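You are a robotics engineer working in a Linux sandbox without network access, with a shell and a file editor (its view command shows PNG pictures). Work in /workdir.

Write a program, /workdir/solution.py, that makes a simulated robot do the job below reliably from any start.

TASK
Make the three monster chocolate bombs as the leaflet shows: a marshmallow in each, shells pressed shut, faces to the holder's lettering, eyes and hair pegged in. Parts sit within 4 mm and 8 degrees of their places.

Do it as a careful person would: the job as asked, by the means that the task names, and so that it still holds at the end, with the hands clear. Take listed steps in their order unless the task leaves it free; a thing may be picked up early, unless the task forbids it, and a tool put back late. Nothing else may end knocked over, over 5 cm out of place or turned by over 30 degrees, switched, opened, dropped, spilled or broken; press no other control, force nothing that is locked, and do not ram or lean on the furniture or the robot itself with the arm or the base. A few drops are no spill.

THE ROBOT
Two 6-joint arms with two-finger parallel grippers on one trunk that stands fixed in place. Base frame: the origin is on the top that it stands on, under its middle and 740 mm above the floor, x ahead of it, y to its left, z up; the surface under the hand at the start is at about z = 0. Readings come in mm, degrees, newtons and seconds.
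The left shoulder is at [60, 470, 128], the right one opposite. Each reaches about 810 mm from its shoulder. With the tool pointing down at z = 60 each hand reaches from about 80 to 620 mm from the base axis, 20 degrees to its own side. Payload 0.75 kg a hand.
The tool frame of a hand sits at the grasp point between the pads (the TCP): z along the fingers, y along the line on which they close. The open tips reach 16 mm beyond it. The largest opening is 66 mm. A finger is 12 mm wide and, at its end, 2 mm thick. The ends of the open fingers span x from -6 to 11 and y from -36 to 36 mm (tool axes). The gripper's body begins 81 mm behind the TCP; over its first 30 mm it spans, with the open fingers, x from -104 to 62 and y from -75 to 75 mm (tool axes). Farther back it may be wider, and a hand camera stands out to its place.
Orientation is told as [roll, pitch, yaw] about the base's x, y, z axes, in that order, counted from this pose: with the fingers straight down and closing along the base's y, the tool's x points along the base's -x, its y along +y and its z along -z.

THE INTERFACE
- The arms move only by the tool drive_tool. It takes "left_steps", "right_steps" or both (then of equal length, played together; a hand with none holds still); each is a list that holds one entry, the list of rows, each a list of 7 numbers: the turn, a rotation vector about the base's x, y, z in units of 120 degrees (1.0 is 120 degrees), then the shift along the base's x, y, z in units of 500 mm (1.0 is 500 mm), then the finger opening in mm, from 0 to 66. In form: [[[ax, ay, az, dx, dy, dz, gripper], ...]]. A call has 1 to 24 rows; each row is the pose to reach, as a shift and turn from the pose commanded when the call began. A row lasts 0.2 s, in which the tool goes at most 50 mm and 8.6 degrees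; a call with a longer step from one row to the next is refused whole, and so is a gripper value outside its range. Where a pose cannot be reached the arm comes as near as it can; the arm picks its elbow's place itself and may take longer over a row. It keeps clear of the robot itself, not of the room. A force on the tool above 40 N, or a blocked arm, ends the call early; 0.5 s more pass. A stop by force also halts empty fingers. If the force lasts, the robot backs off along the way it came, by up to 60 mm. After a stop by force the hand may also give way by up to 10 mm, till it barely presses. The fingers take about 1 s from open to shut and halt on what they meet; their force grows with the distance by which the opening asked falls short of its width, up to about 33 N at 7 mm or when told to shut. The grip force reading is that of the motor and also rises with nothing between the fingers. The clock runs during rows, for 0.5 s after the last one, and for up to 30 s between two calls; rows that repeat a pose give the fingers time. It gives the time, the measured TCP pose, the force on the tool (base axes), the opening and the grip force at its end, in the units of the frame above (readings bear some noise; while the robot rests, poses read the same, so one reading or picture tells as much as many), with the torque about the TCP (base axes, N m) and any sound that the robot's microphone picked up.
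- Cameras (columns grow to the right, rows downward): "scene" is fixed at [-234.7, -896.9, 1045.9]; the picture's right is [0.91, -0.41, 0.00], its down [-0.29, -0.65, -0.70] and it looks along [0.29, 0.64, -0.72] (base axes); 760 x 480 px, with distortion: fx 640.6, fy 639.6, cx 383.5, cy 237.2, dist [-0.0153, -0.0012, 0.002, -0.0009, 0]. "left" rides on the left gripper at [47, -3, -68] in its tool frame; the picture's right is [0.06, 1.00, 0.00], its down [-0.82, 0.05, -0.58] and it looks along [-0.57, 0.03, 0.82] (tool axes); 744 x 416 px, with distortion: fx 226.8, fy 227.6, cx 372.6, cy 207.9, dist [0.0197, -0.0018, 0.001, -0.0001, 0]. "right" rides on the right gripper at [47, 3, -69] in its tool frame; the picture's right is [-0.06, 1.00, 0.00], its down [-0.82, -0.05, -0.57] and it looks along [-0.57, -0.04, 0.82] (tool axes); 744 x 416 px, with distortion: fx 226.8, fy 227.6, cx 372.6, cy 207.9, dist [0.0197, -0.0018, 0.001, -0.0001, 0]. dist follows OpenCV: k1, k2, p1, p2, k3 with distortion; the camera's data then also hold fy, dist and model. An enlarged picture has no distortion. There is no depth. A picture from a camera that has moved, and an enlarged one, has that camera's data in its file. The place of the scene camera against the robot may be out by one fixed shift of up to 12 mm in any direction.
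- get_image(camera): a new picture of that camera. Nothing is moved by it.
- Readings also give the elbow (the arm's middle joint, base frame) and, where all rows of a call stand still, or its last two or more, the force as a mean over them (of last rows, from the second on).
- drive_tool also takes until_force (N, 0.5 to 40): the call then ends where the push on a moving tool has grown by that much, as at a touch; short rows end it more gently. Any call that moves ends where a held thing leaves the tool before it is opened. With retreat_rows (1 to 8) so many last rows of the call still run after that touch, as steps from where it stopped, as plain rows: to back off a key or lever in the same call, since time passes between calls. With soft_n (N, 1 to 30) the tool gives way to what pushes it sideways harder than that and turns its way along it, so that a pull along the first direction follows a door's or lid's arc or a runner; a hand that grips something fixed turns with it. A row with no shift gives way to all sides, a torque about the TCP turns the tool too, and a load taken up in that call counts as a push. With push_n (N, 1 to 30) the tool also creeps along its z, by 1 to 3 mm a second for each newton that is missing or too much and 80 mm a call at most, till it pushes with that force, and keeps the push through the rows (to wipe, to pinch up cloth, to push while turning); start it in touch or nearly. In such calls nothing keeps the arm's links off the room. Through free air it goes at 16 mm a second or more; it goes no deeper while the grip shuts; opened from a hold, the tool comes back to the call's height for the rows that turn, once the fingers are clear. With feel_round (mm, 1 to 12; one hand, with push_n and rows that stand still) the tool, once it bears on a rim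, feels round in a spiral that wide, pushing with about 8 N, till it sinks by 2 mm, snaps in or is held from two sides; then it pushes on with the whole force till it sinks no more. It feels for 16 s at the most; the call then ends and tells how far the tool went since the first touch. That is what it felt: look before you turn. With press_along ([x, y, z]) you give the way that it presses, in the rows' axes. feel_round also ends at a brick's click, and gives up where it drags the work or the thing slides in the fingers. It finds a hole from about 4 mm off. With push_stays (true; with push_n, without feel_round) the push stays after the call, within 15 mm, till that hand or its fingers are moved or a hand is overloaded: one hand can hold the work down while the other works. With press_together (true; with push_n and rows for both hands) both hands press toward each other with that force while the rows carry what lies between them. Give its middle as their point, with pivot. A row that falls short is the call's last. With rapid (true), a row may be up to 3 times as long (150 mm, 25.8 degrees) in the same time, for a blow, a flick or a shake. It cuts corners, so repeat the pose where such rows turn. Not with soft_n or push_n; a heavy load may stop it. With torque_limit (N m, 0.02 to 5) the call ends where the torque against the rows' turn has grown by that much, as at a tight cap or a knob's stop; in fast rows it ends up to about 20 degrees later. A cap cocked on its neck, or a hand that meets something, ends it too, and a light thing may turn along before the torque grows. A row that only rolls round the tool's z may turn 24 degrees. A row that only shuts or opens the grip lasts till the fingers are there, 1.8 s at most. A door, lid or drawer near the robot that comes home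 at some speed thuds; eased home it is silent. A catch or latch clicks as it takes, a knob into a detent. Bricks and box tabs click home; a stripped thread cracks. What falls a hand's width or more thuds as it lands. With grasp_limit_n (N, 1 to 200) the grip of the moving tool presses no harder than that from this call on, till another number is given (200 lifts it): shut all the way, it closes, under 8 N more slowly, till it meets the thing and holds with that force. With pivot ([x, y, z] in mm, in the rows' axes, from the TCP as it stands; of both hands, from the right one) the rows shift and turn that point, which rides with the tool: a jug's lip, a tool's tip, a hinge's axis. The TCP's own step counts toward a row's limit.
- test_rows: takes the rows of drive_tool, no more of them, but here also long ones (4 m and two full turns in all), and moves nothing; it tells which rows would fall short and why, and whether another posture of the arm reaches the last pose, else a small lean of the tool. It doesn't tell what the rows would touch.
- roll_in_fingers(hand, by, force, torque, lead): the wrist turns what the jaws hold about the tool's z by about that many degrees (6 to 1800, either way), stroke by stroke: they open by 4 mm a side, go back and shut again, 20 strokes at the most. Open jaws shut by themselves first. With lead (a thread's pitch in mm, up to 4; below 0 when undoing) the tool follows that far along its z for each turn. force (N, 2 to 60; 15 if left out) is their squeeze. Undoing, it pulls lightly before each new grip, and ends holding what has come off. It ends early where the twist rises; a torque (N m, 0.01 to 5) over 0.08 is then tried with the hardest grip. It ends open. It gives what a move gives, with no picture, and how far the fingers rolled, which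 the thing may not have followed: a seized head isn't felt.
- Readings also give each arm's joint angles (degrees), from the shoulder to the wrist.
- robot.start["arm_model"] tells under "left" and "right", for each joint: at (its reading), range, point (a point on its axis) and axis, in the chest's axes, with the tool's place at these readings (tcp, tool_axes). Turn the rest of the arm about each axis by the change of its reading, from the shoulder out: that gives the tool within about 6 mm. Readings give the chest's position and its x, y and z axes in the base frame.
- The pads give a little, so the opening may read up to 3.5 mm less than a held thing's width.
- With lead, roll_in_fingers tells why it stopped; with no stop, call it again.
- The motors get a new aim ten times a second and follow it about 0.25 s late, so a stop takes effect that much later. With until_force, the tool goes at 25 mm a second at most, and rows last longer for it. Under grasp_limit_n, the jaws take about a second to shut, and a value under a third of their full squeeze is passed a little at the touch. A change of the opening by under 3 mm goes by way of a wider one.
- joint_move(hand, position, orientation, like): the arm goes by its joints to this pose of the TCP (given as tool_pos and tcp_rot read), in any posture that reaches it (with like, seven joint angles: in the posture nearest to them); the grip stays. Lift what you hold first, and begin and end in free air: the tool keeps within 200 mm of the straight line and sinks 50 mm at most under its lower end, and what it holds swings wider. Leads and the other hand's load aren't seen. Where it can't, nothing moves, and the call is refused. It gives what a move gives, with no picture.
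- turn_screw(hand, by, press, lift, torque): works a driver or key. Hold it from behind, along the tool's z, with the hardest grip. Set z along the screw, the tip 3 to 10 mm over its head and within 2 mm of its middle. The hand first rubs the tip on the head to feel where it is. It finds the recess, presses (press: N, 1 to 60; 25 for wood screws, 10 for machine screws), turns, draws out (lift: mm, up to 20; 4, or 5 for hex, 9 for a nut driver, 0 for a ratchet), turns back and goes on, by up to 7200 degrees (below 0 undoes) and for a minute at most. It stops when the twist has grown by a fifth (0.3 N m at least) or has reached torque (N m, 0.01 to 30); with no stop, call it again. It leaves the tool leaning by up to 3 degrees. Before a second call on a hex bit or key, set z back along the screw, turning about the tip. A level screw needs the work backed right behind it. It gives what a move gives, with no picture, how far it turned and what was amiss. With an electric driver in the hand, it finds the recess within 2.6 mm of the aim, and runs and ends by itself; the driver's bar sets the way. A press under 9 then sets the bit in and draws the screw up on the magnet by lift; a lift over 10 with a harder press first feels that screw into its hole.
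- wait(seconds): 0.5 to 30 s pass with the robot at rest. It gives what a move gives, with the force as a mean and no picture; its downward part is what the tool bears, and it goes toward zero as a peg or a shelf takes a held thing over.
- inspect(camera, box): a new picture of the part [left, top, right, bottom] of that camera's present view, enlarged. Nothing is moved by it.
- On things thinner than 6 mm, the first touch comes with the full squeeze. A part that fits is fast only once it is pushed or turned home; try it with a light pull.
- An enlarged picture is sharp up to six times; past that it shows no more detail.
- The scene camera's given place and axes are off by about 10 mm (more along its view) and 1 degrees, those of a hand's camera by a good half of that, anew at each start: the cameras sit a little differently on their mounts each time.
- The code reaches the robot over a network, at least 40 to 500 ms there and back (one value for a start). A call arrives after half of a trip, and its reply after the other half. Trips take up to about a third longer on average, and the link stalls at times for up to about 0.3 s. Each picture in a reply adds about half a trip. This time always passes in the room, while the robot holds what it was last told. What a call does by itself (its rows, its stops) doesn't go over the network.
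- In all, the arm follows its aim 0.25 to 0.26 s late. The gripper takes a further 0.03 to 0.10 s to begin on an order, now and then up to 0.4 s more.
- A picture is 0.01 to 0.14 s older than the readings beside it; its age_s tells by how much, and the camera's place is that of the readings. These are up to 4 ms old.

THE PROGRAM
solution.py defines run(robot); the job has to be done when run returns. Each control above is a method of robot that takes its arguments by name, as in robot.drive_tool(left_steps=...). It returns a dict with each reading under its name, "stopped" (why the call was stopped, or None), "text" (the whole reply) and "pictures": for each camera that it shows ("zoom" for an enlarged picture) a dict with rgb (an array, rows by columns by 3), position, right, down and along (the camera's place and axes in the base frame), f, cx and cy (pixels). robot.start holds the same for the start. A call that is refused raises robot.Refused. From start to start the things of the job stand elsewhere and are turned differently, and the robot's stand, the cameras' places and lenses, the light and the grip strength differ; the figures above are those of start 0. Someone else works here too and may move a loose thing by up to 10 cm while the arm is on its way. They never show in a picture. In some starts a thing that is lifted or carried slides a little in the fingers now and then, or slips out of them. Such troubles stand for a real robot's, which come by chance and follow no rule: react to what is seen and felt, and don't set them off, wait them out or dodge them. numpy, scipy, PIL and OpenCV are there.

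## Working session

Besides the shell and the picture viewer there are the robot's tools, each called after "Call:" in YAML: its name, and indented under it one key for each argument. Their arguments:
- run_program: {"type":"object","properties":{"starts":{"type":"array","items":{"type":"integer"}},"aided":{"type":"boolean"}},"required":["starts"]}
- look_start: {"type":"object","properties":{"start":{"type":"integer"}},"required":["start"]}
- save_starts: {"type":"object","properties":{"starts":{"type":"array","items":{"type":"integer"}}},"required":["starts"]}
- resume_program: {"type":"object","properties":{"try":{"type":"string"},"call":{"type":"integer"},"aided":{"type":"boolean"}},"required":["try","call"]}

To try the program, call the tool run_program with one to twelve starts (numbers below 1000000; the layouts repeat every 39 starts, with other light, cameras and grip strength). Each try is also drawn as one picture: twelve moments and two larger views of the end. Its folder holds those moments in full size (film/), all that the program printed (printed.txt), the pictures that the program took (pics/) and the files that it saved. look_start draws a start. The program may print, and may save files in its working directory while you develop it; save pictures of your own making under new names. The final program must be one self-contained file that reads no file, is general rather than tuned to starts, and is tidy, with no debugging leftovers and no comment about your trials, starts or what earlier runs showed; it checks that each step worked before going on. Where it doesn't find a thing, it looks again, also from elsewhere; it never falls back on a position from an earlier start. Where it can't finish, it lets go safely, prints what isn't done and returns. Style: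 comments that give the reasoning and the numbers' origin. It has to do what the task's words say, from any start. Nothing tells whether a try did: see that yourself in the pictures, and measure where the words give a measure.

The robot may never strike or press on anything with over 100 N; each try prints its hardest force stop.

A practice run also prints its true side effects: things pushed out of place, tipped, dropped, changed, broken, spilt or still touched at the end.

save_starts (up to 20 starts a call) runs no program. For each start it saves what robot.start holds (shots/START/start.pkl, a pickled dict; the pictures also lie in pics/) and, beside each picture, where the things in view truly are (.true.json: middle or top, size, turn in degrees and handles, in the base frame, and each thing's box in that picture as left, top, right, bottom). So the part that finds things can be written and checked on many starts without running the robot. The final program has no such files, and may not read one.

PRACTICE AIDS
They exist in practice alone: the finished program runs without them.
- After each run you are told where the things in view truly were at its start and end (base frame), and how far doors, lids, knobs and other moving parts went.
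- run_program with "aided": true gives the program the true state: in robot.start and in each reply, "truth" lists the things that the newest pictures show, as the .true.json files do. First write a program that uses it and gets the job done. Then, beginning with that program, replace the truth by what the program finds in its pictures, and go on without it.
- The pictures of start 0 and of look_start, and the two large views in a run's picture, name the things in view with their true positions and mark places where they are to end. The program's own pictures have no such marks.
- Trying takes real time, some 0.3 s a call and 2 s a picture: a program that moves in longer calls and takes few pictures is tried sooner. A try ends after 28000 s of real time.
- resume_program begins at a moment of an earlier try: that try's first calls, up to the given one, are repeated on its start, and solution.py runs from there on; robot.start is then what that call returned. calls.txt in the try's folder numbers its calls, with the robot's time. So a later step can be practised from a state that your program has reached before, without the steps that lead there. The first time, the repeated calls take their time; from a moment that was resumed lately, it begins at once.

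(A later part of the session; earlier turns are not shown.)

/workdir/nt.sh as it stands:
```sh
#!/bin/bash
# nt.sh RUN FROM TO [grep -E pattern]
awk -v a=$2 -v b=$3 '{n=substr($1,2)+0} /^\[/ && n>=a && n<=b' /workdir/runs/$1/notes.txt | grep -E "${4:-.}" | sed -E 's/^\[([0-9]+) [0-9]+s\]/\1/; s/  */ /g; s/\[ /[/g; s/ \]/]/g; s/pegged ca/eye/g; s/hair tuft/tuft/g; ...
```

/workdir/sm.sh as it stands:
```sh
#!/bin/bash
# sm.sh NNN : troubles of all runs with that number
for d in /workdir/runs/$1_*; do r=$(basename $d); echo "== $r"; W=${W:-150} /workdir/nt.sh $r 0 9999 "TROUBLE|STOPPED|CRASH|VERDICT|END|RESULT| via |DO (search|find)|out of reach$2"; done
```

Call:
run_program:
  starts: [99,101,102,105,106,107,108,110,111,112]
  aided: true

```text
start 99: the program ran to its end; ended at 1107 s after 608 calls; force stops 0; side effects: none; picture: runs/039_start99/film.png
truly, at the start (base frame, mm): case holder middle [290.0, 8.0, 26.0], turned -90.0 degrees; green bottom shell middle [314.0, 185.0, 24.0], turned 88.0 degrees; large marshmallow middle [156.0, -149.0, 22.0], turned 72.0 degrees; pegged candy eye middle [457.0, -44.0, 21.0], turned 4.0 degrees; pegged candy eye middle [187.0, -268.0, 21.0], turned -123.0 degrees; hair tuft middle [374.0, 82.0, 24.0], turned -89.0 degrees; orange bottom shell middle [177.0, 178.0, 24.0], turned 174.0 degrees; large marshmallow middle [390.0, 31.0, 22.0], turned -20.0 degrees; pegged candy eye middle [356.0, -196.0, 21.0], turned 107.0 degrees; pegged candy eye middle [439.0, -356.0, 21.0], turned -79.0 degrees; hair tuft middle [197.0, 10.0, 24.0], turned 108.0 degrees; purple bottom shell middle [145.0, -89.0, 24.0], turned 6.0 degrees; large marshmallow middle [354.0, -310.0, 22.0], turned -47.0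 degrees; pegged candy eye middle [268.0, -379.0, 21.0], turned 152.0 degrees; pegged candy eye middle [260.0, -314.0, 21.0], turned 28.0 degrees; hair tuft middle [343.0, -348.0, 24.0], turned 159.0 degrees
truly, at the end (base frame, mm): case holder middle [290.0, 8.0, 26.0], turned -90.0 degrees; green bottom shell middle [291.0, 94.0, 38.0], turned 93.0 degrees; pegged candy eye middle [287.0, 104.0, 78.0], turned 11.0 degrees; pegged candy eye middle [287.0, 85.0, 78.0], turned 173.0 degrees; hair tuft middle [305.0, 94.0, 81.0], turned 108.0 degrees; orange bottom shell middle [289.0, 9.0, 38.0], turned 174.0 degrees; pegged candy eye middle [285.0, 0.0, 78.0], turned 165.0 degrees; pegged candy eye middle [285.0, 19.0, 78.0], turned -92.0 degrees; hair tuft middle [303.0, 10.0, 81.0], turned 52.0 degrees; purple bottom shell middle [289.0, -75.0, 38.0], turned 9.0 degrees; pegged candy eye middle [285.0, -85.0, 78.0], turned -135.0 degrees; pegged candy eye middle [285.0, -66.0, 78.0], turned 52.0 degrees; hair tuft middle [303.0, -75.0, 81.0], turned -115.0 degrees; green face shell middle [291.0, 94.0, 60.0], turned -90.0 degrees; orange face shell middle [289.0, 9.0, 60.0], turned -88.0 degrees; purple face shell middle [289.0, -75.0, 60.0], turned -88.0 degrees
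All three bombs are made.
VERDICT off (2.2, 'purple bottom') tilt 0 yaws [-1, 1, 1] unseen 3 troubles 1

start 101: the program ran to its end; ended at 1176 s after 667 calls; force stops 0; side effects: none; picture: runs/039_start101/film.png
truly, at the start (base frame, mm): case holder middle [290.0, 8.0, 26.0], turned -90.0 degrees; green bottom shell middle [263.0, 229.0, 24.0], turned 35.0 degrees; large marshmallow middle [434.0, -225.0, 22.0], turned 89.0 degrees; pegged candy eye middle [459.0, -307.0, 21.0], turned 97.0 degrees; pegged candy eye middle [207.0, -165.0, 21.0], turned -162.0 degrees; hair tuft middle [493.0, -284.0, 12.0], turned -179.0 degrees; orange bottom shell middle [458.0, 290.0, 24.0], turned -42.0 degrees; large marshmallow middle [371.0, 69.0, 22.0], turned 0.0 degrees; pegged candy eye middle [410.0, -91.0, 21.0], turned -63.0 degrees; pegged candy eye middle [187.0, -37.0, 21.0], turned -33.0 degrees; hair tuft middle [367.0, -100.0, 24.0], turned -29.0 degrees; purple bottom shell middle [183.0, 142.0, 24.0], turned -25.0 degrees; large marshmallow middle [439.0, -347.0, 22.0], turned 155.0 degrees; pegged candy eye middle [149.0, -292.0, 21.0], turned -41.0 degrees; pegged candy eye middle [247.0, -157.0, 21.0], turned 73.0 degrees; hair tuft middle [242.0, -354.0, 24.0], turned -180.0 degrees
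truly, at the end (base frame, mm): case holder middle [290.0, 8.0, 26.0], turned -90.0 degrees; green bottom shell middle [289.0, 92.0, 38.0], turned 33.0 degrees; pegged candy eye middle [285.0, 18.0, 78.0], turned 143.0 degrees; pegged candy eye middle [287.0, -69.0, 78.0], turned -164.0 degrees; hair tuft middle [302.0, 8.0, 81.0], turned -91.0 degrees; orange bottom shell middle [288.0, 8.0, 38.0], turned -43.0 degrees; pegged candy eye middle [287.0, -88.0, 78.0], turned 168.0 degrees; pegged candy eye middle [285.0, 102.0, 78.0], turned -5.0 degrees; hair tuft middle [302.0, 92.0, 81.0], turned -116.0 degrees; purple bottom shell middle [291.0, -78.0, 38.0], turned 39.0 degrees; pegged candy eye middle [285.0, 82.0, 78.0], turned 63.0 degrees; pegged candy eye middle [284.0, -1.0, 78.0], turned 73.0 degrees; hair tuft middle [304.0, -79.0, 81.0], turned 59.0 degrees; green face shell middle [289.0, 92.0, 60.0], turned -90.0 degrees; orange face shell middle [288.0, 8.0, 60.0], turned -92.0 degrees; purple face shell middle [291.0, -78.0, 60.0], turned -90.0 degrees
All three bombs are made.
VERDICT off (2.2, 'tuft') tilt 0 yaws [0, -2, -1] unseen 3 troubles 0

start 102: the program ran to its end; ended at 1112 s after 585 calls; force stops 0; side effects: none; picture: runs/039_start102/film.png
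truly, at the start (base frame, mm): case holder middle [295.0, -13.0, 26.0], turned 11.0 degrees; green bottom shell middle [275.0, 241.0, 24.0], turned -114.0 degrees; large marshmallow middle [305.0, -322.0, 22.0], turned -174.0 degrees; pegged candy eye middle [137.0, 32.0, 21.0], turned -10.0 degrees; pegged candy eye middle [187.0, -311.0, 21.0], turned 114.0 degrees; hair tuft middle [191.0, -142.0, 24.0], turned 67.0 degrees; orange bottom shell middle [461.0, 259.0, 24.0], turned -92.0 degrees; large marshmallow middle [480.0, -307.0, 10.0], turned -150.0 degrees; pegged candy eye middle [449.0, -186.0, 21.0], turned -125.0 degrees; pegged candy eye middle [463.0, -346.0, 21.0], turned 5.0 degrees; hair tuft middle [357.0, -312.0, 24.0], turned 51.0 degrees; purple bottom shell middle [183.0, 148.0, 24.0], turned -123.0 degrees; large marshmallow middle [118.0, -190.0, 10.0], turned -19.0 degrees; pegged candy eye middle [144.0, -255.0, 21.0], turned -12.0 degrees; pegged candy eye middle [220.0, -359.0, 21.0], turned 173.0 degrees; hair tuft middle [190.0, -108.0, 24.0], turned -81.0 degrees
truly, at the end (base frame, mm): case holder middle [295.0, -13.0, 26.0], turned 11.0 degrees; green bottom shell middle [212.0, -30.0, 38.0], turned -115.0 degrees; pegged candy eye middle [388.0, 1.0, 78.0], turned 97.0 degrees; pegged candy eye middle [370.0, -3.0, 78.0], turned -28.0 degrees; hair tuft middle [293.0, 0.0, 81.0], turned -8.0 degrees; orange bottom shell middle [295.0, -13.0, 38.0], turned -91.0 degrees; pegged candy eye middle [305.0, -16.0, 78.0], turned -47.0 degrees; pegged candy eye middle [203.0, -36.0, 78.0], turned -31.0 degrees; hair tuft middle [210.0, -18.0, 81.0], turned -3.0 degrees; purple bottom shell middle [378.0, 4.0, 38.0], turned -124.0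 degrees; pegged candy eye middle [221.0, -33.0, 78.0], turned -6.0 degrees; pegged candy eye middle [287.0, -19.0, 78.0], turned 155.0 degrees; hair tuft middle [375.0, 17.0, 81.0], turned -54.0 degrees; green face shell middle [212.0, -30.0, 60.0], turned 9.0 degrees; orange face shell middle [295.0, -13.0, 60.0], turned 9.0 degrees; purple face shell middle [378.0, 4.0, 60.0], turned 12.0 degrees
All three bombs are made.
VERDICT off (2.0, 'tuft') tilt 0 yaws [-3, -1, 2] unseen 3 troubles 0

start 105: the program ran to its end; ended at 1278 s after 738 calls; force stops 0; side effects: none; picture: runs/039_start105/film.png
truly, at the start (base frame, mm): case holder middle [290.0, 8.0, 26.0], turned -90.0 degrees; green bottom shell middle [392.0, 50.0, 24.0], turned 122.0 degrees; large marshmallow middle [293.0, -346.0, 22.0], turned -103.0 degrees; pegged candy eye middle [126.0, 8.0, 9.0], turned 81.0 degrees; pegged candy eye middle [217.0, -118.0, 21.0], turned -150.0 degrees; hair tuft middle [432.0, -185.0, 24.0], turned 95.0 degrees; orange bottom shell middle [328.0, 280.0, 24.0], turned -100.0 degrees; large marshmallow middle [180.0, -43.0, 22.0], turned 88.0 degrees; pegged candy eye middle [124.0, -157.0, 9.0], turned -16.0 degrees; pegged candy eye middle [340.0, -448.0, 7.0], turned -150.0 degrees; hair tuft middle [148.0, -225.0, 24.0], turned -132.0 degrees; purple bottom shell middle [149.0, 182.0, 24.0], turned -91.0 degrees; large marshmallow middle [433.0, -362.0, 22.0], turned -161.0 degrees; pegged candy eye middle [155.0, -105.0, 21.0], turned 130.0 degrees; pegged candy eye middle [450.0, -256.0, 21.0], turned 169.0 degrees; hair tuft middle [379.0, -33.0, 24.0], turned -87.0 degrees
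truly, at the end (base frame, mm): case holder middle [290.0, 8.0, 26.0], turned -90.0 degrees; green bottom shell middle [289.0, 93.0, 38.0], turned 125.0 degrees; pegged candy eye middle [285.0, 84.0, 78.0], turned 139.0 degrees; pegged candy eye middle [285.0, 103.0, 78.0], turned 160.0 degrees; hair tuft middle [304.0, -79.0, 81.0], turned 133.0 degrees; orange bottom shell middle [291.0, 9.0, 38.0], turned -101.0 degrees; pegged candy eye middle [287.0, 0.0, 78.0], turned 45.0 degrees; pegged candy eye middle [286.0, -88.0, 78.0], turned -170.0 degrees; hair tuft middle [304.0, 9.0, 81.0], turned 29.0 degrees; purple bottom shell middle [290.0, -79.0, 38.0], turned -162.0 degrees; pegged candy eye middle [286.0, -69.0, 78.0], turned -75.0 degrees; pegged candy eye middle [287.0, 19.0, 78.0], turned -159.0 degrees; hair tuft middle [302.0, 93.0, 81.0], turned 110.0 degrees; green face shell middle [289.0, 93.0, 60.0], turned -90.0 degrees; orange face shell middle [291.0, 9.0, 60.0], turned -91.0 degrees; purple face shell middle [290.0, -79.0, 60.0], turned -89.0 degrees
All three bombs are made.
VERDICT off (2.2, 'tuft') tilt 0 yaws [-1, -1, -1] unseen 3 troubles 0

start 106: the program ran to its end; ended at 1197 s after 598 calls; force stops 0; side effects: none; picture: runs/039_start106/film.png
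truly, at the start (base frame, mm): case holder middle [340.0, 8.0, 26.0], turned -90.0 degrees; green bottom shell middle [171.0, 225.0, 17.0], turned 93.0 degrees; large marshmallow middle [238.0, -338.0, 22.0], turned 158.0 degrees; pegged candy eye middle [192.0, -77.0, 21.0], turned 151.0 degrees; pegged candy eye middle [447.0, -4.0, 21.0], turned -95.0 degrees; hair tuft middle [172.0, -197.0, 12.0], turned -3.0 degrees; orange bottom shell middle [236.0, 107.0, 24.0], turned -112.0 degrees; large marshmallow middle [234.0, -101.0, 22.0], turned 169.0 degrees; pegged candy eye middle [491.0, -114.0, 21.0], turned -27.0 degrees; pegged candy eye middle [225.0, -142.0, 21.0], turned 14.0 degrees; hair tuft middle [414.0, -43.0, 24.0], turned -27.0 degrees; purple bottom shell middle [350.0, 317.0, 24.0], turned 52.0 degrees; large marshmallow middle [405.0, -307.0, 22.0], turned 85.0 degrees; pegged candy eye middle [540.0, -229.0, 9.0], turned -97.0 degrees; pegged candy eye middle [459.0, -274.0, 21.0], turned 105.0 degrees; hair tuft middle [421.0, -197.0, 24.0], turned -43.0 degrees
truly, at the end (base frame, mm): case holder middle [340.0, 8.0, 26.0], turned -90.0 degrees; green bottom shell middle [339.0, 94.0, 38.0], turned 94.0 degrees; pegged candy eye middle [335.0, 85.0, 78.0], turned 148.0 degrees; pegged candy eye middle [335.0, 104.0, 78.0], turned -95.0 degrees; hair tuft middle [353.0, -77.0, 81.0], turned 5.0 degrees; orange bottom shell middle [339.0, 7.0, 38.0], turned -110.0 degrees; pegged candy eye middle [336.0, -2.0, 78.0], turned 23.0 degrees; pegged candy eye middle [336.0, -87.0, 78.0], turned -78.0 degrees; hair tuft middle [353.0, 94.0, 81.0], turned -130.0 degrees; purple bottom shell middle [340.0, -77.0, 38.0], turned -74.0 degrees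; pegged candy eye middle [334.0, 17.0, 78.0], turned -53.0 degrees; pegged candy eye middle [336.0, -68.0, 78.0], turned 133.0 degrees; hair tuft middle [352.0, 8.0, 81.0], turned 26.0 degrees; green face shell middle [339.0, 94.0, 60.0], turned -92.0 degrees; orange face shell middle [339.0, 7.0, 60.0], turned -87.0 degrees; purple face shell middle [340.0, -77.0, 60.0], turned -91.0 degrees
All three bombs are made.
VERDICT off (1.8, 'eye') tilt 0 yaws [-1, 4, 1] unseen 3 troubles 0

start 107: the program ran to its end; ended at 1019 s after 604 calls; force stops 0; side effects: none; picture: runs/039_start107/film.png
truly, at the start (base frame, mm): case holder middle [302.0, -69.0, 26.0], turned -6.0 degrees; green bottom shell middle [322.0, 304.0, 24.0], turned 173.0 degrees; large marshmallow middle [417.0, 29.0, 22.0], turned 27.0 degrees; pegged candy eye middle [462.0, -298.0, 21.0], turned -142.0 degrees; pegged candy eye middle [286.0, 40.0, 21.0], turned -14.0 degrees; hair tuft middle [148.0, -158.0, 24.0], turned -13.0 degrees; orange bottom shell middle [410.0, 179.0, 24.0], turned 165.0 degrees; large marshmallow middle [197.0, -160.0, 22.0], turned -156.0 degrees; pegged candy eye middle [154.0, -347.0, 21.0], turned 42.0 degrees; pegged candy eye middle [151.0, 18.0, 21.0], turned 98.0 degrees; hair tuft middle [364.0, -381.0, 24.0], turned 11.0 degrees; purple bottom shell middle [109.0, -46.0, 12.0], turned -13.0 degrees; large marshmallow middle [451.0, -338.0, 22.0], turned 25.0 degrees; pegged candy eye middle [397.0, -453.0, 7.0], turned 171.0 degrees; pegged candy eye middle [394.0, -281.0, 21.0], turned 138.0 degrees; hair tuft middle [160.0, -281.0, 24.0], turned 34.0 degrees
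truly, at the end (base frame, mm): case holder middle [301.0, -69.0, 26.0], turned -6.0 degrees; green bottom shell middle [217.0, -62.0, 38.0], turned 165.0 degrees; pegged candy eye middle [208.0, -64.0, 78.0], turned 173.0 degrees; pegged candy eye middle [291.0, -72.0, 78.0], turned -18.0 degrees; hair tuft middle [302.0, -56.0, 81.0], turned 74.0 degrees; orange bottom shell middle [301.0, -69.0, 38.0], turned 139.0 degrees; pegged candy eye middle [393.0, -84.0, 78.0], turned -44.0 degrees; pegged candy eye middle [310.0, -74.0, 78.0], turned 117.0 degrees; hair tuft middle [219.0, -48.0, 81.0], turned -152.0 degrees; purple bottom shell middle [385.0, -79.0, 38.0], turned -11.0 degrees; pegged candy eye middle [374.0, -82.0, 78.0], turned 95.0 degrees; pegged candy eye middle [226.0, -66.0, 78.0], turned 116.0 degrees; hair tuft middle [386.0, -66.0, 81.0], turned 146.0 degrees; green face shell middle [217.0, -62.0, 60.0], turned -6.0 degrees; orange face shell middle [301.0, -69.0, 60.0], turned -6.0 degrees; purple face shell middle [385.0, -79.0, 60.0], turned -7.0 degrees
All three bombs are made.
VERDICT off (2.0, 'green bottom') tilt 0 yaws [-1, 0, -1] unseen 3 troubles 0

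start 108: the program ran to its end; ended at 1184 s after 643 calls; force stops 0; side effects: none; picture: runs/039_start108/film.png
truly, at the start (base frame, mm): case holder middle [290.0, 8.0, 26.0], turned -90.0 degrees; green bottom shell middle [162.0, 58.0, 24.0], turned 97.0 degrees; large marshmallow middle [423.0, -148.0, 22.0], turned -17.0 degrees; pegged candy eye middle [158.0, -82.0, 21.0], turned 150.0 degrees; pegged candy eye middle [403.0, 22.0, 21.0], turned -62.0 degrees; hair tuft middle [460.0, -321.0, 24.0], turned 70.0 degrees; orange bottom shell middle [401.0, 315.0, 24.0], turned -75.0 degrees; large marshmallow middle [350.0, -149.0, 22.0], turned -149.0 degrees; pegged candy eye middle [360.0, -202.0, 21.0], turned -36.0 degrees; pegged candy eye middle [418.0, 121.0, 21.0], turned 69.0 degrees; hair tuft middle [441.0, 27.0, 24.0], turned -24.0 degrees; purple bottom shell middle [142.0, 168.0, 24.0], turned -67.0 degrees; large marshmallow middle [482.0, -272.0, 10.0], turned -25.0 degrees; pegged candy eye middle [207.0, -54.0, 21.0], turned -168.0 degrees; pegged candy eye middle [383.0, -390.0, 9.0], turned 142.0 degrees; hair tuft middle [215.0, -331.0, 24.0], turned 104.0 degrees
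truly, at the end (base frame, mm): case holder middle [290.0, 8.0, 26.0], turned -90.0 degrees; green bottom shell middle [289.0, 94.0, 38.0], turned 94.0 degrees; large marshmallow middle [291.0, -74.0, 45.0], turned 8.0 degrees; pegged candy eye middle [286.0, 0.0, 78.0], turned -140.0 degrees; pegged candy eye middle [285.0, 104.0, 78.0], turned -72.0 degrees; hair tuft middle [304.0, -76.0, 81.0], turned -165.0 degrees; orange bottom shell middle [290.0, 9.0, 38.0], turned -76.0 degrees; pegged candy eye middle [286.0, -85.0, 78.0], turned -150.0 degrees; pegged candy eye middle [285.0, 85.0, 78.0], turned 112.0 degrees; hair tuft middle [303.0, 94.0, 81.0], turned -117.0 degrees; purple bottom shell middle [290.0, -75.0, 38.0], turned 57.0 degrees; pegged candy eye middle [285.0, 18.0, 78.0], turned -34.0 degrees; pegged candy eye middle [286.0, -66.0, 78.0], turned 161.0 degrees; hair tuft middle [303.0, 8.0, 81.0], turned -163.0 degrees; green face shell middle [289.0, 94.0, 60.0], turned -91.0 degrees; orange face shell middle [290.0, 9.0, 60.0], turned -89.0 degrees
All three bombs are made.
VERDICT off (167.0, 'marsh') tilt 0 yaws [-1, 0, -1] unseen 1 troubles 0

start 110: the program ran to its end; ended at 1436 s after 752 calls; force stops 0; side effects: none; picture: runs/039_start110/film.png
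truly, at the start (base frame, mm): case holder middle [340.0, 8.0, 26.0], turned -90.0 degrees; green bottom shell middle [480.0, 363.0, 24.0], turned -91.0 degrees; large marshmallow middle [248.0, -170.0, 22.0], turned 89.0 degrees; pegged candy eye middle [165.0, 127.0, 7.0], turned 102.0 degrees; pegged candy eye middle [270.0, -335.0, 21.0], turned 39.0 degrees; orange bottom shell middle [468.0, 35.0, 24.0], turned -51.0 degrees; large marshmallow middle [342.0, -344.0, 22.0], turned 15.0 degrees; pegged candy eye middle [480.0, -177.0, 21.0], turned -137.0 degrees; pegged candy eye middle [481.0, -76.0, 21.0], turned -2.0 degrees; hair tuft middle [434.0, -76.0, 24.0], turned -94.0 degrees; purple bottom shell middle [215.0, 194.0, 24.0], turned 64.0 degrees; large marshmallow middle [394.0, -370.0, 22.0], turned -72.0 degrees; pegged candy eye middle [465.0, -107.0, 21.0], turned -116.0 degrees; pegged candy eye middle [315.0, -158.0, 21.0], turned 129.0 degrees; hair tuft middle [405.0, -308.0, 24.0], turned -9.0 degrees; green face shell middle [236.0, 30.0, 29.0], turned 155.0 degrees
truly, at the end (base frame, mm): case holder middle [340.0, 8.0, 26.0], turned -90.0 degrees; green bottom shell middle [340.0, 95.0, 38.0], turned -95.0 degrees; pegged candy eye middle [336.0, 104.0, 78.0], turned 105.0 degrees; pegged candy eye middle [335.0, -86.0, 78.0], turned 40.0 degrees; hair tuft middle [353.0, 95.0, 81.0], turned -55.0 degrees; orange bottom shell middle [342.0, 8.0, 38.0], turned -44.0 degrees; pegged candy eye middle [338.0, -2.0, 78.0], turned -84.0 degrees; pegged candy eye middle [336.0, 85.0, 78.0], turned 16.0 degrees; hair tuft middle [355.0, 8.0, 81.0], turned -98.0 degrees; purple bottom shell middle [339.0, -77.0, 38.0], turned 26.0 degrees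; pegged candy eye middle [338.0, 17.0, 78.0], turned -18.0 degrees; pegged candy eye middle [335.0, -67.0, 78.0], turned 143.0 degrees; hair tuft middle [352.0, -77.0, 81.0], turned 53.0 degrees; green face shell middle [340.0, 95.0, 60.0], turned -89.0 degrees; orange face shell middle [342.0, 8.0, 60.0], turned -90.0 degrees; purple face shell middle [339.0, -77.0, 60.0], turned -92.0 degrees
All three bombs are made.
VERDICT off (2.4, 'eye') tilt 0 yaws [1, 1, -1] unseen 3 troubles 3

start 111: the program ran to its end; ended at 1057 s after 635 calls; force stops 0; side effects: none; picture: runs/039_start111/film.png
truly, at the start (base frame, mm): case holder middle [290.0, 8.0, 26.0], turned -90.0 degrees; green bottom shell middle [315.0, 254.0, 24.0], turned 171.0 degrees; large marshmallow middle [328.0, -157.0, 22.0], turned 35.0 degrees; pegged candy eye middle [405.0, -267.0, 21.0], turned -127.0 degrees; pegged candy eye middle [123.0, -242.0, 7.0], turned 90.0 degrees; hair tuft middle [447.0, -199.0, 24.0], turned 89.0 degrees; orange bottom shell middle [304.0, 343.0, 24.0], turned -4.0 degrees; large marshmallow middle [156.0, -313.0, 22.0], turned 108.0 degrees; pegged candy eye middle [451.0, -76.0, 21.0], turned 111.0 degrees; pegged candy eye middle [223.0, -359.0, 21.0], turned -34.0 degrees; hair tuft middle [305.0, -379.0, 24.0], turned -94.0 degrees; purple bottom shell middle [139.0, 47.0, 24.0], turned 84.0 degrees; large marshmallow middle [398.0, -345.0, 22.0], turned 82.0 degrees; pegged candy eye middle [147.0, -111.0, 21.0], turned 35.0 degrees; pegged candy eye middle [212.0, -36.0, 21.0], turned 172.0 degrees; hair tuft middle [250.0, -321.0, 24.0], turned 170.0 degrees
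truly, at the end (base frame, mm): case holder middle [290.0, 8.0, 26.0], turned -90.0 degrees; green bottom shell middle [290.0, 94.0, 38.0], turned 175.0 degrees; pegged candy eye middle [284.0, -2.0, 78.0], turned -137.0 degrees; pegged candy eye middle [285.0, -69.0, 78.0], turned -132.0 degrees; hair tuft middle [303.0, -79.0, 81.0], turned 169.0 degrees; orange bottom shell middle [289.0, 8.0, 38.0], turned -3.0 degrees; pegged candy eye middle [285.0, 17.0, 78.0], turned -172.0 degrees; pegged candy eye middle [286.0, -88.0, 78.0], turned 0.0 degrees; hair tuft middle [303.0, 94.0, 81.0], turned 43.0 degrees; purple bottom shell middle [290.0, -78.0, 38.0], turned 79.0 degrees; pegged candy eye middle [286.0, 103.0, 78.0], turned 48.0 degrees; pegged candy eye middle [286.0, 84.0, 78.0], turned 99.0 degrees; hair tuft middle [302.0, 7.0, 81.0], turned 107.0 degrees; green face shell middle [290.0, 94.0, 60.0], turned -90.0 degrees; orange face shell middle [289.0, 8.0, 60.0], turned -92.0 degrees; purple face shell middle [290.0, -78.0, 60.0], turned -88.0 degrees
All three bombs are made.
VERDICT off (2.0, 'tuft') tilt 0 yaws [1, -2, 1] unseen 3 troubles 0

start 112: the program ran to its end; ended at 1167 s after 662 calls; force stops 0; side effects: none; picture: runs/039_start112/film.png
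truly, at the start (base frame, mm): case holder middle [290.0, 8.0, 26.0], turned -90.0 degrees; green bottom shell middle [272.0, 222.0, 24.0], turned 101.0 degrees; large marshmallow middle [168.0, -227.0, 22.0], turned 18.0 degrees; pegged candy eye middle [179.0, -281.0, 21.0], turned -41.0 degrees; pegged candy eye middle [350.0, -237.0, 21.0], turned -143.0 degrees; hair tuft middle [425.0, -159.0, 24.0], turned -58.0 degrees; large marshmallow middle [415.0, -63.0, 22.0], turned 90.0 degrees; pegged candy eye middle [397.0, -340.0, 21.0], turned 37.0 degrees; pegged candy eye middle [354.0, -379.0, 21.0], turned 35.0 degrees; hair tuft middle [461.0, -238.0, 24.0], turned -81.0 degrees; purple bottom shell middle [145.0, -23.0, 24.0], turned 91.0 degrees; large marshmallow middle [153.0, -150.0, 22.0], turned 57.0 degrees; pegged candy eye middle [396.0, -243.0, 21.0], turned -179.0 degrees; pegged candy eye middle [182.0, -349.0, 21.0], turned 128.0 degrees; hair tuft middle [260.0, -332.0, 24.0], turned 19.0 degrees; green face shell middle [182.0, 177.0, 29.0], turned -159.0 degrees
truly, at the end (base frame, mm): case holder middle [290.0, 8.0, 26.0], turned -90.0 degrees; green bottom shell middle [291.0, 93.0, 38.0], turned 106.0 degrees; pegged candy eye middle [286.0, -1.0, 78.0], turned -143.0 degrees; pegged candy eye middle [287.0, -68.0, 78.0], turned -32.0 degrees; hair tuft middle [304.0, 93.0, 81.0], turned -149.0 degrees; orange bottom shell middle [290.0, 9.0, 38.0], turned -168.0 degrees; pegged candy eye middle [287.0, -87.0, 78.0], turned -140.0 degrees; pegged candy eye middle [287.0, 83.0, 78.0], turned 35.0 degrees; hair tuft middle [304.0, 9.0, 81.0], turned -78.0 degrees; purple bottom shell middle [291.0, -78.0, 38.0], turned 92.0 degrees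; pegged candy eye middle [287.0, 18.0, 78.0], turned 152.0 degrees; pegged candy eye middle [286.0, 102.0, 78.0], turned 66.0 degrees; hair tuft middle [305.0, -78.0, 81.0], turned 62.0 degrees; green face shell middle [291.0, 93.0, 60.0], turned -87.0 degrees; orange face shell middle [290.0, 9.0, 60.0], turned -90.0 degrees; purple face shell middle [291.0, -78.0, 60.0], turned -90.0 degrees
All three bombs are made.
VERDICT off (2.1, 'tuft') tilt 0 yaws [2, -1, -1] unseen 3 troubles 0
```

```bash
cd /workdir && ./sm.sh 039; cp -r src src_039
```

```text
== 039_start101
282 DO find_slab
288 DO search_seats
299 DO search_all
629 DO find_slab
666 RESULT All threeBmbs are made.
666 VERDICT off (2.2, 'tuft') tilt 0 yaws [0, -2, -1] unseen 3 troubles 0
666 END 1206s real, 75s cpu ['291244']
== 039_start102
569 DO find_slab
584 RESULT All threeBmbs are made.
584 VERDICT off (2.0, 'tuft') tilt 0 yaws [-3, -1, 2] unseen 3 troubles 0
584 END 1151s real, 72s cpu ['290852']
== 039_start105
488 DO find_slab
497 DO search_seats
521 DO search_all
556 PLAN eye [164 -175 21] tilt 180 cost 12.7 left lean 45 via [420.1 355.4 19.4] tilt 90.0@90 yaw 90 2.1s
676 DO find_slab
737 RESULT All threeBmbs are made.
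737 VERDICT off (2.2, 'tuft') tilt 0 yaws [-1, -1, -1] unseen 3 troubles 0
737 END 1213s real, 80s cpu ['294764']
== 039_start106
570 DO find_slab
597 RESULT All threeBmbs are made.
597 VERDICT off (1.8, 'eye') tilt 0 yaws [-1, 4, 1] unseen 3 troubles 0
597 END 1109s real, 62s cpu ['290712']
== 039_start107
566 DO find_slab
603 RESULT All threeBmbs are made.
603 VERDICT off (2.0, 'gB') tilt 0 yaws [-1, 0, -1] unseen 3 troubles 0
603 END 1095s real, 68s cpu ['286776']
== 039_start108
224 DO find_slab
231 DO search_seats
235 DO search_all
616 DO find_slab
642 RESULT All threeBmbs are made.
642 VERDICT off (167.0, 'marsh') tilt 0 yaws [-1, 0, -1] unseen 1 troubles 0
642 END 1151s real, 73s cpu ['291972']
== 039_start110
219 TROUBLE the oB is not in the fingers as it was
238 STOPPED stopped in row 10 (left hand): the held thing left the tool; the commanded pose is now the measured one
238 TROUBLE stopped in row 10 (left hand): the held thing left the tool; the commanded pose is now the measured one
276 TROUBLE the oB is not in the fingers as it was
500 PLAN eye [160 126 8] tilt 94 cost 7.5 left lean 4 via [417.9 349.2 19.4] tilt 90.0@90 yaw 90 8.1s
722 DO find_slab
751 RESULT All threeBmbs are made.
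751 VERDICT off (2.4, 'eye') tilt 0 yaws [1, 1, -1] unseen 3 troubles 3
751 END 1384s real, 116s cpu ['289048']
== 039_start111
507 PLAN tuft [308 -378 24] tilt 0 cost 12.8 right lean 52 via [185.3 -50.1 19.3] tilt 90.0@135 yaw 135 4.7s
607 DO find_slab
634 RESULT All threeBmbs are made.
634 VERDICT off (2.0, 'tuft') tilt 0 yaws [1, -2, 1] unseen 3 troubles 0
634 END 1052s real, 71s cpu ['290104']
== 039_start112
549 DO find_slab
556 DO search_seats
561 DO search_all
624 DO find_slab
661 RESULT All threeBmbs are made.
661 VERDICT off (2.1, 'tuft') tilt 0 yaws [2, -1, -1] unseen 3 troubles 0
661 END 1124s real, 76s cpu ['292320']
== 039_start99
139 TROUBLE the gB is no longer where it was
580 DO find_slab
607 RESULT All threeBmbs are made.
607 VERDICT off (2.2, 'pB') tilt 0 yaws [-1, 1, 1] unseen 3 troubles 1
607 END 1074s real, 68s cpu ['292276']
```

View /workdir/runs/039_start108/film.png

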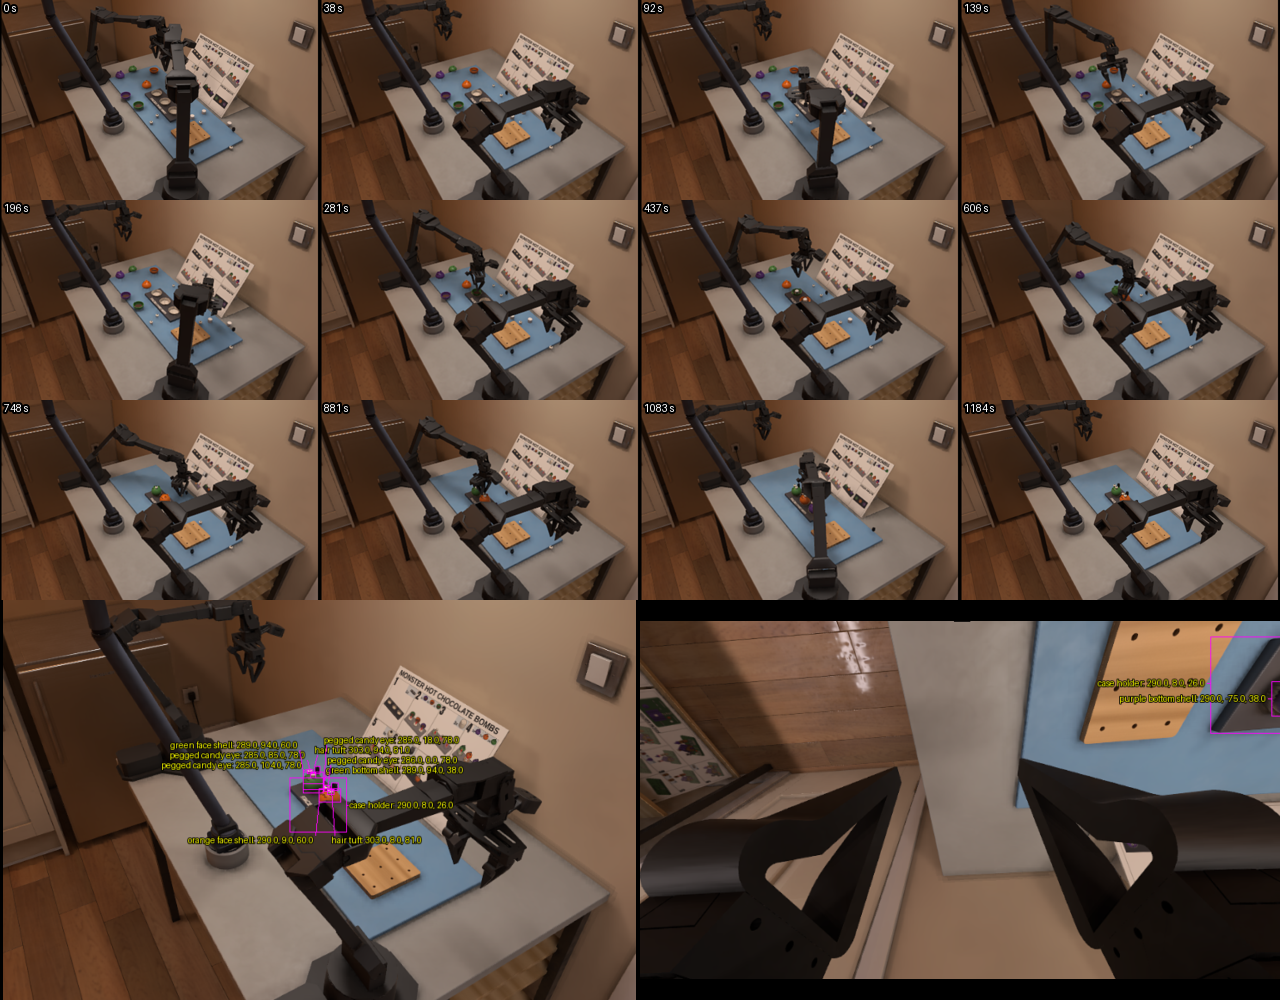

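```bash
cd /workdir && for r in 101 108; do echo == $r; W=260 ./nt.sh 039_start$r 60 340 " id |spots|->" | grep -v "^.* -> " | head -48; done
```

```text
== 101
79 spots g[178 282]0.97 g[269 233]0.41 g[104 -6]0.33 p[263 381]0.95 p[183 143]0.50 o[472 286]0.82 dark[368 -103]0.99 dark[241 -357]0.97 dark[493 -288]0.97 dark[442 305]0.70 dark[218 -173]0.44 dark[437 275]0.44 dark[512 -242]0.43 white[438 -348]0.98 white[434 -
81 id white [375 67 21] 1 mm/0:0.91 mm/85:0.65 eye/122:0.42
83 id p [183 144 21] 1 pB/0:0.87 pB/0:0.87 pB/0:0.87
85 id g [179 282 21] 1 gF/0:0.88 gB/31:0.23 gB/16:0.19
87 id g [269 233 21] 1 gB/0:0.79 gB/0:0.78 gB/47:0.61
89 id p [263 382 21] 1 pF/2:0.75
91 id o [472 286 10] 1 oB/0:0.85 oB/0:0.83 oB/55:0.54
94 id white [413 -94 21] 1 eye/76:0.89 eye/0:0.87 eye/122:0.70
96 id white [413 -94 21] 2 eye/0:0.88 eye/53:0.30 eye/180:0.30
98 id dark [368 -104 21] 1 tuft/0:0.69 tuft/86:0.58 tuft/180:0.44
100 id dark [368 -104 21] 2 tuft/0:0.68 tuft/48:0.28
102 id white [246 -160 21] 1 eye/77:0.91 eye/0:0.90 eye/120:0.80
104 id white [246 -160 21] 2 eye/0:0.89 eye/58:0.31 eye/180:0.30
106 id white [186 -39 21] 1 eye/76:0.88 eye/0:0.87 eye/121:0.80
108 id white [186 -39 21] 2 eye/0:0.86 eye/119:0.43 eye/88:0.35
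110 id white [206 -167 21] 1 eye/0:0.90 eye/80:0.84 eye/123:0.77
112 id white [206 -167 21] 2 eye/0:0.89 eye/124:0.43 eye/53:0.28
114 id white [147 -292 21] 1 eye/0:0.85 eye/77:0.85 eye/122:0.79
116 id white [147 -292 21] 2 eye/0:0.87 eye/49:0.36 eye/180:0.31
118 id dark [241 -357 21] 1 tuft/0:0.73 tuft/88:0.65 tuft/71:0.62
120 id dark [241 -357 21] 2 tuft/0:0.66 tuft/54:0.36
122 id white [439 -349 21] 1 mm/0:0.94 mm/101:0.71 eye/123:0.37
124 id white [435 -227 21] 1 mm/0:0.96 mm/101:0.69 eye/91:0.30
126 id white [458 -309 21] 1 eye/0:0.80 eye/80:0.77 eye/122:0.64
128 id white [458 -309 21] 2 eye/0:0.81 eye/180:0.37 eye/43:0.31
130 id dark [494 -289 9] 1 tuft/0:0.76 tuft/91:0.55 tuft/70:0.53
130 spots g[104 -6]0.33 dark[474 317]0.54 dark[512 -242]0.48 dark[222 -173]0.45 dark[303 397]0.43 white[189 536]0.48 white[373 536]0.37
290 id o [290 4 54] 1 oF^/131:0.53 oF^/176:0.52 oF/49:0.18
292 id o [290 4 54] 2 oF^/178:0.55 oF/21:0.22 oF^/147:0.22
294 id o [290 4 54] 3 oF^/179:0.50 oF^/160:0.31 oF/24:0.16
296 id o [290 -82 53] 1 oF/34:0.14 oF^/177:0.21 oF^/158:0.15
299 id o [290 -82 53] 2 oF^/147:0.18 oF/40:0.09 oF^/174:0.14
333 spots g[107 -7]0.26 o[114 -6]0.96 dark[507 -239]0.64 dark[290 -127]0.51 dark[569 -246]0.44 dark[565 -182]0.42 white[170 537]0.68 white[23 -196]0.68 white[21 169]0.57 white[21 335]0.50 white[70 14]0.36 white[23 201]0.32 white[551 175]0.28 white[21 -168]0.25
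335 id o [114 -7 9] 1 oF/17:0.82 oF^/173:0.37 oF^/143:0.22
335 spots dark[507 -239]0.64 dark[290 -127]0.51 dark[569 -246]0.44 dark[565 -182]0.42 white[23 -196]0.69 white[170 537]0.68 white[21 169]0.57 white[20 335]0.51 white[68 18]0.40 white[96 61]0.38 white[24 201]0.34 white[551 175]0.28 white[21 -168]0.28 white[21 -
== 108
79 spots g[303 410]0.89 g[162 65]0.39 p[204 383]0.96 p[149 173]0.43 p[120 213]0.24 o[295 214]0.97 o[410 321]0.84 dark[448 34]0.98 dark[225 -327]0.96 dark[470 -314]0.95 dark[585 -539]0.62 dark[474 36]0.50 dark[509 211]0.45 dark[384 -378]0.43 white[432 -140]0.96
81 id g [162 66 21] 1 gB/0:0.87 gB/0:0.87 gB/50:0.54
83 id white [213 -50 21] 1 eye/77:0.88 eye/0:0.85 eye/121:0.61
85 id white [213 -50 21] 2 eye/0:0.86 eye/124:0.33 eye/58:0.31
87 id white [412 28 21] 1 eye/0:0.83 eye/121:0.80 eye/94:0.45
89 id white [412 28 21] 2 eye/0:0.86 eye/180:0.35 eye/61:0.30
91 id white [425 127 21] 1 eye/0:0.86 eye/122:0.60 eye/48:0.50
93 id o [296 214 21] 1 oF/1:0.84 oB/7:0.39 oB/9:0.32
95 id p [150 174 21] 1 pB/0:0.87 pB/0:0.87 pB/46:0.59
97 id p [204 384 21] 1 pF/0:0.89
99 id g [304 411 9] 1 gF/30:0.78
101 id o [410 322 21] 1 oB/0:0.79 oB/0:0.79 oB/52:0.59
103 id dark [449 34 21] 1 tuft/0:0.68 tuft/86:0.61 tuft/71:0.57
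106 id dark [449 34 21] 2 tuft/0:0.63 tuft/180:0.42 tuft/48:0.36
108 id white [433 -141 21] 1 eye/128:0.19 eye/85:0.11 mm/84:0.08
110 id white [433 -141 21] 2 eye/127:0.18 mm/83:0.09 eye/86:0.09
112 id white [360 -144 21] 1 mm/0:0.93 mm/104:0.70 eye/121:0.48
114 id white [370 -197 21] 1 eye/0:0.88 eye/119:0.80 eye/103:0.53
116 id white [370 -197 21] 2 eye/0:0.88 eye/62:0.32 eye/116:0.29
118 id dark [225 -327 21] 1 tuft/0:0.70 tuft/72:0.58 tuft/87:0.58
121 id dark [225 -327 21] 2 tuft/0:0.67 tuft/59:0.39 tuft/180:0.37
123 id white [395 -384 9] 1 eye/0:0.80 eye/120:0.55 eye/51:0.41
125 id dark [471 -314 18] 1 tuft/0:0.74 tuft/93:0.68 tuft/68:0.55
127 id dark [471 -314 18] 2 tuft/0:0.69 tuft/180:0.39 tuft/51:0.28
129 id white [498 -262 9] 1 mm/0:0.81 mm/89:0.66 eye/91:0.44
131 id white [165 -79 21] 1 eye/119:0.78 eye/0:0.75 eye/103:0.52
133 id white [165 -79 21] 2 eye/0:0.78 eye/47:0.32 eye/126:0.27
133 spots dark[585 -539]0.63 dark[232 404]0.46 dark[509 211]0.46 white[432 -140]0.96
233 id white [296 -72 44] 1 eye/38:0.37 eye/97:0.33 mm/81:0.31
235 id white [296 -72 44] 2 eye/44:0.29 eye/87:0.28 eye/120:0.27
268 spots dark[574 146]0.66 dark[513 205]0.59 dark[587 -146]0.55 dark[234 404]0.46 white[418 -204]0.98 white[24 193]0.52 white[21 338]0.32
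270 id white [419 -205 21] 1 mm/0:0.98 mm/87:0.65 eye/121:0.38
270 spots dark[574 146]0.66 dark[513 205]0.59 dark[587 -146]0.55 dark[234 404]0.46 white[24 193]0.52 white[21 338]0.32
```

```bash
cd /workdir && W=170 ./nt.sh 039_start110 205 310 | head -60
```

```text
208 follow gB 0.84 ok moved [0.5 1.7 -0 0.3 -0.7 -0] [334.6 94.1 26.3] tilt 0.8@-153 yaw -180
208 PLAN oB [463 35 23] tilt 0 cost 0.3 left lean 15 to goal [334.6 7.4 26.3] tilt 0.0@0 yaw -180 0.2s
211 truth oB[468 35 24] t0 y-51;
211 follow oB 0.93 ok moved [-1.3 -0.2 1 -0.6 1.8 -0] [461.6 34.7 12.1] tilt 1.6@31 yaw -0
215 descend 4 miss [1 -0.7 -0.8] rot 1.1 F [-3 3 0]
216 grip 52.9
219 truth oB[342 60 64] t1 y-56;
219 hold oB 0.49 BAD gap 52.9 moved [0 0 0 0 0 0] [335.9 63.8 52.7] tilt 0.5@-4 yaw -13
219 TROUBLE the oB is not in the fingers as it was
219 DO put_back
220 grip 52.9
225 descend 3 miss [0.8 1 -0] rot 0.5 F [0 -1 2]
229 truth oB[468 30 24] t0 y-43;
229 id o [462 35 21] 1 oB/0:0.93 oB/0:0.92 oB^/169:0.64
229 -> oB [462.4 30.2 22.9] tilt 0.4@93 yaw 7
229 PLAN oB [462 30 23] tilt 0 cost 0.3 left lean 15 to goal [334.6 7.4 26.3] tilt 0.0@0 yaw -180 0.2s
232 truth oB[468 30 24] t0 y-43;
232 follow oB 0.94 ok moved [-0 0.2 0.8 1.6 -0.8 0] [462.4 30.3 12.2] tilt 1.4@-126 yaw 7
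235 descend 3 miss [-0.2 -0.3 0.1] rot 0.8 F [-2 4 1]
236 grip 53.3
238 STOPPED stopped in row 10 (left hand): the held thing left the tool; the commanded pose is now the measured one
238 TROUBLE stopped in row 10 (left hand): the held thing left the tool; the commanded pose is now the measured one
238 DO put_back
239 grip 0.0
242 truth
242 id o [302 17 33] 1 oB/7:0.09 oB/24:0.08 oB/33:0.05
244 truth
244 id o [302 17 33] 2 oB/29:0.06 oB/40:0.05 oB/1:0.04
251 spots o[416 2]0.81 dark[330 -172]0.66 dark[268 -173]0.62 dark[165 118]0.60 dark[515 52]0.56 dark[366 -173]0.56 dark[385 22]0.52 dark[515 -176]0.48 dark[298 -173]0.44 
253 truth oB[417 4 24] t0 y-42;
253 id o [417 3 21] 1 oB/1:0.92 oB/1:0.91 oB/1:0.91
253 -> oB [410.4 3.7 24.2] tilt 0.9@62 yaw -25
255 truth eye[165 127 7] t90 y102; tuft[201 90 24] t0 y86;
255 id white [187 116 21] 1 mm/80:0.48 eye/57:0.22 eye/92:0.19
258 truth eye[165 127 7] t90 y102; tuft[201 90 24] t0 y86;
258 id white [187 116 21] 2 eye/180:0.17 mm/87:0.15 eye/128:0.14
258 spots dark[330 -172]0.66 dark[268 -173]0.62 dark[165 118]0.60 dark[515 52]0.58 dark[366 -173]0.56 dark[515 -177]0.49 dark[298 -173]0.44 dark[515 137]0.43 dark[545 255
260 truth tuft[201 90 24] t0 y86;
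260 id white [184 61 21] 1 eye/129:0.33 eye/94:0.25 mm/90:0.20
262 truth tuft[201 90 24] t0 y86;
262 id white [184 61 21] 2 eye/92:0.22 eye/125:0.19 mm/88:0.16
262 spots dark[330 -172]0.66 dark[268 -173]0.62 dark[165 118]0.60 dark[515 52]0.58 dark[366 -173]0.56 dark[515 -177]0.49 dark[298 -173]0.44 dark[515 137]0.43 dark[545 255
264 truth eye[165 127 7] t90 y102;
264 id white [154 127 9] 1 eye/84:0.47 eye/121:0.45 eye/58:0.42
266 truth eye[165 127 7] t90 y102;
266 id white [154 127 9] 2 eye/94:0.76 eye/119:0.52 eye/180:0.31
266 -> eye [159.6 126 7.9] tilt 94.4@-164 yaw -16
266 PLAN oB [410 4 24] tilt 1 cost 0.2 left lean 8 to goal [334.6 7.4 26.3] tilt 0.0@0 yaw -180 0.3s
269 truth oB[417 4 24] t0 y-42;
269 follow oB 0.83 ok moved [-0.5 -0.3 -0 -0.4 2.1 -0] [409.8 3.3 12.6] tilt 2.8@25 yaw -25
272 descend 3 miss [-0.5 -0.4 0.4] rot 0.8 F [-2 2 0]
273 grip 54.0
276 truth oB[343 59 58] t2 y-44;
276 hold oB 0.53 BAD gap 54 moved [0 0 0 0 0 0] [337.2 58.6 47.6] tilt 0.5@-40 yaw -26
276 TROUBLE the oB is not in the fingers as it was
276 DO put_back
277 grip 54.0
283 descend 4 miss [0.3 -0.2 -0.6] rot 0.1 F [1 -1 1]
287 truth oB[416 4 24] t0 y-43;
287 id o [410 4 21] 1 oB/0:0.91 oB/0:0.90 oB^/174:0.58
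```

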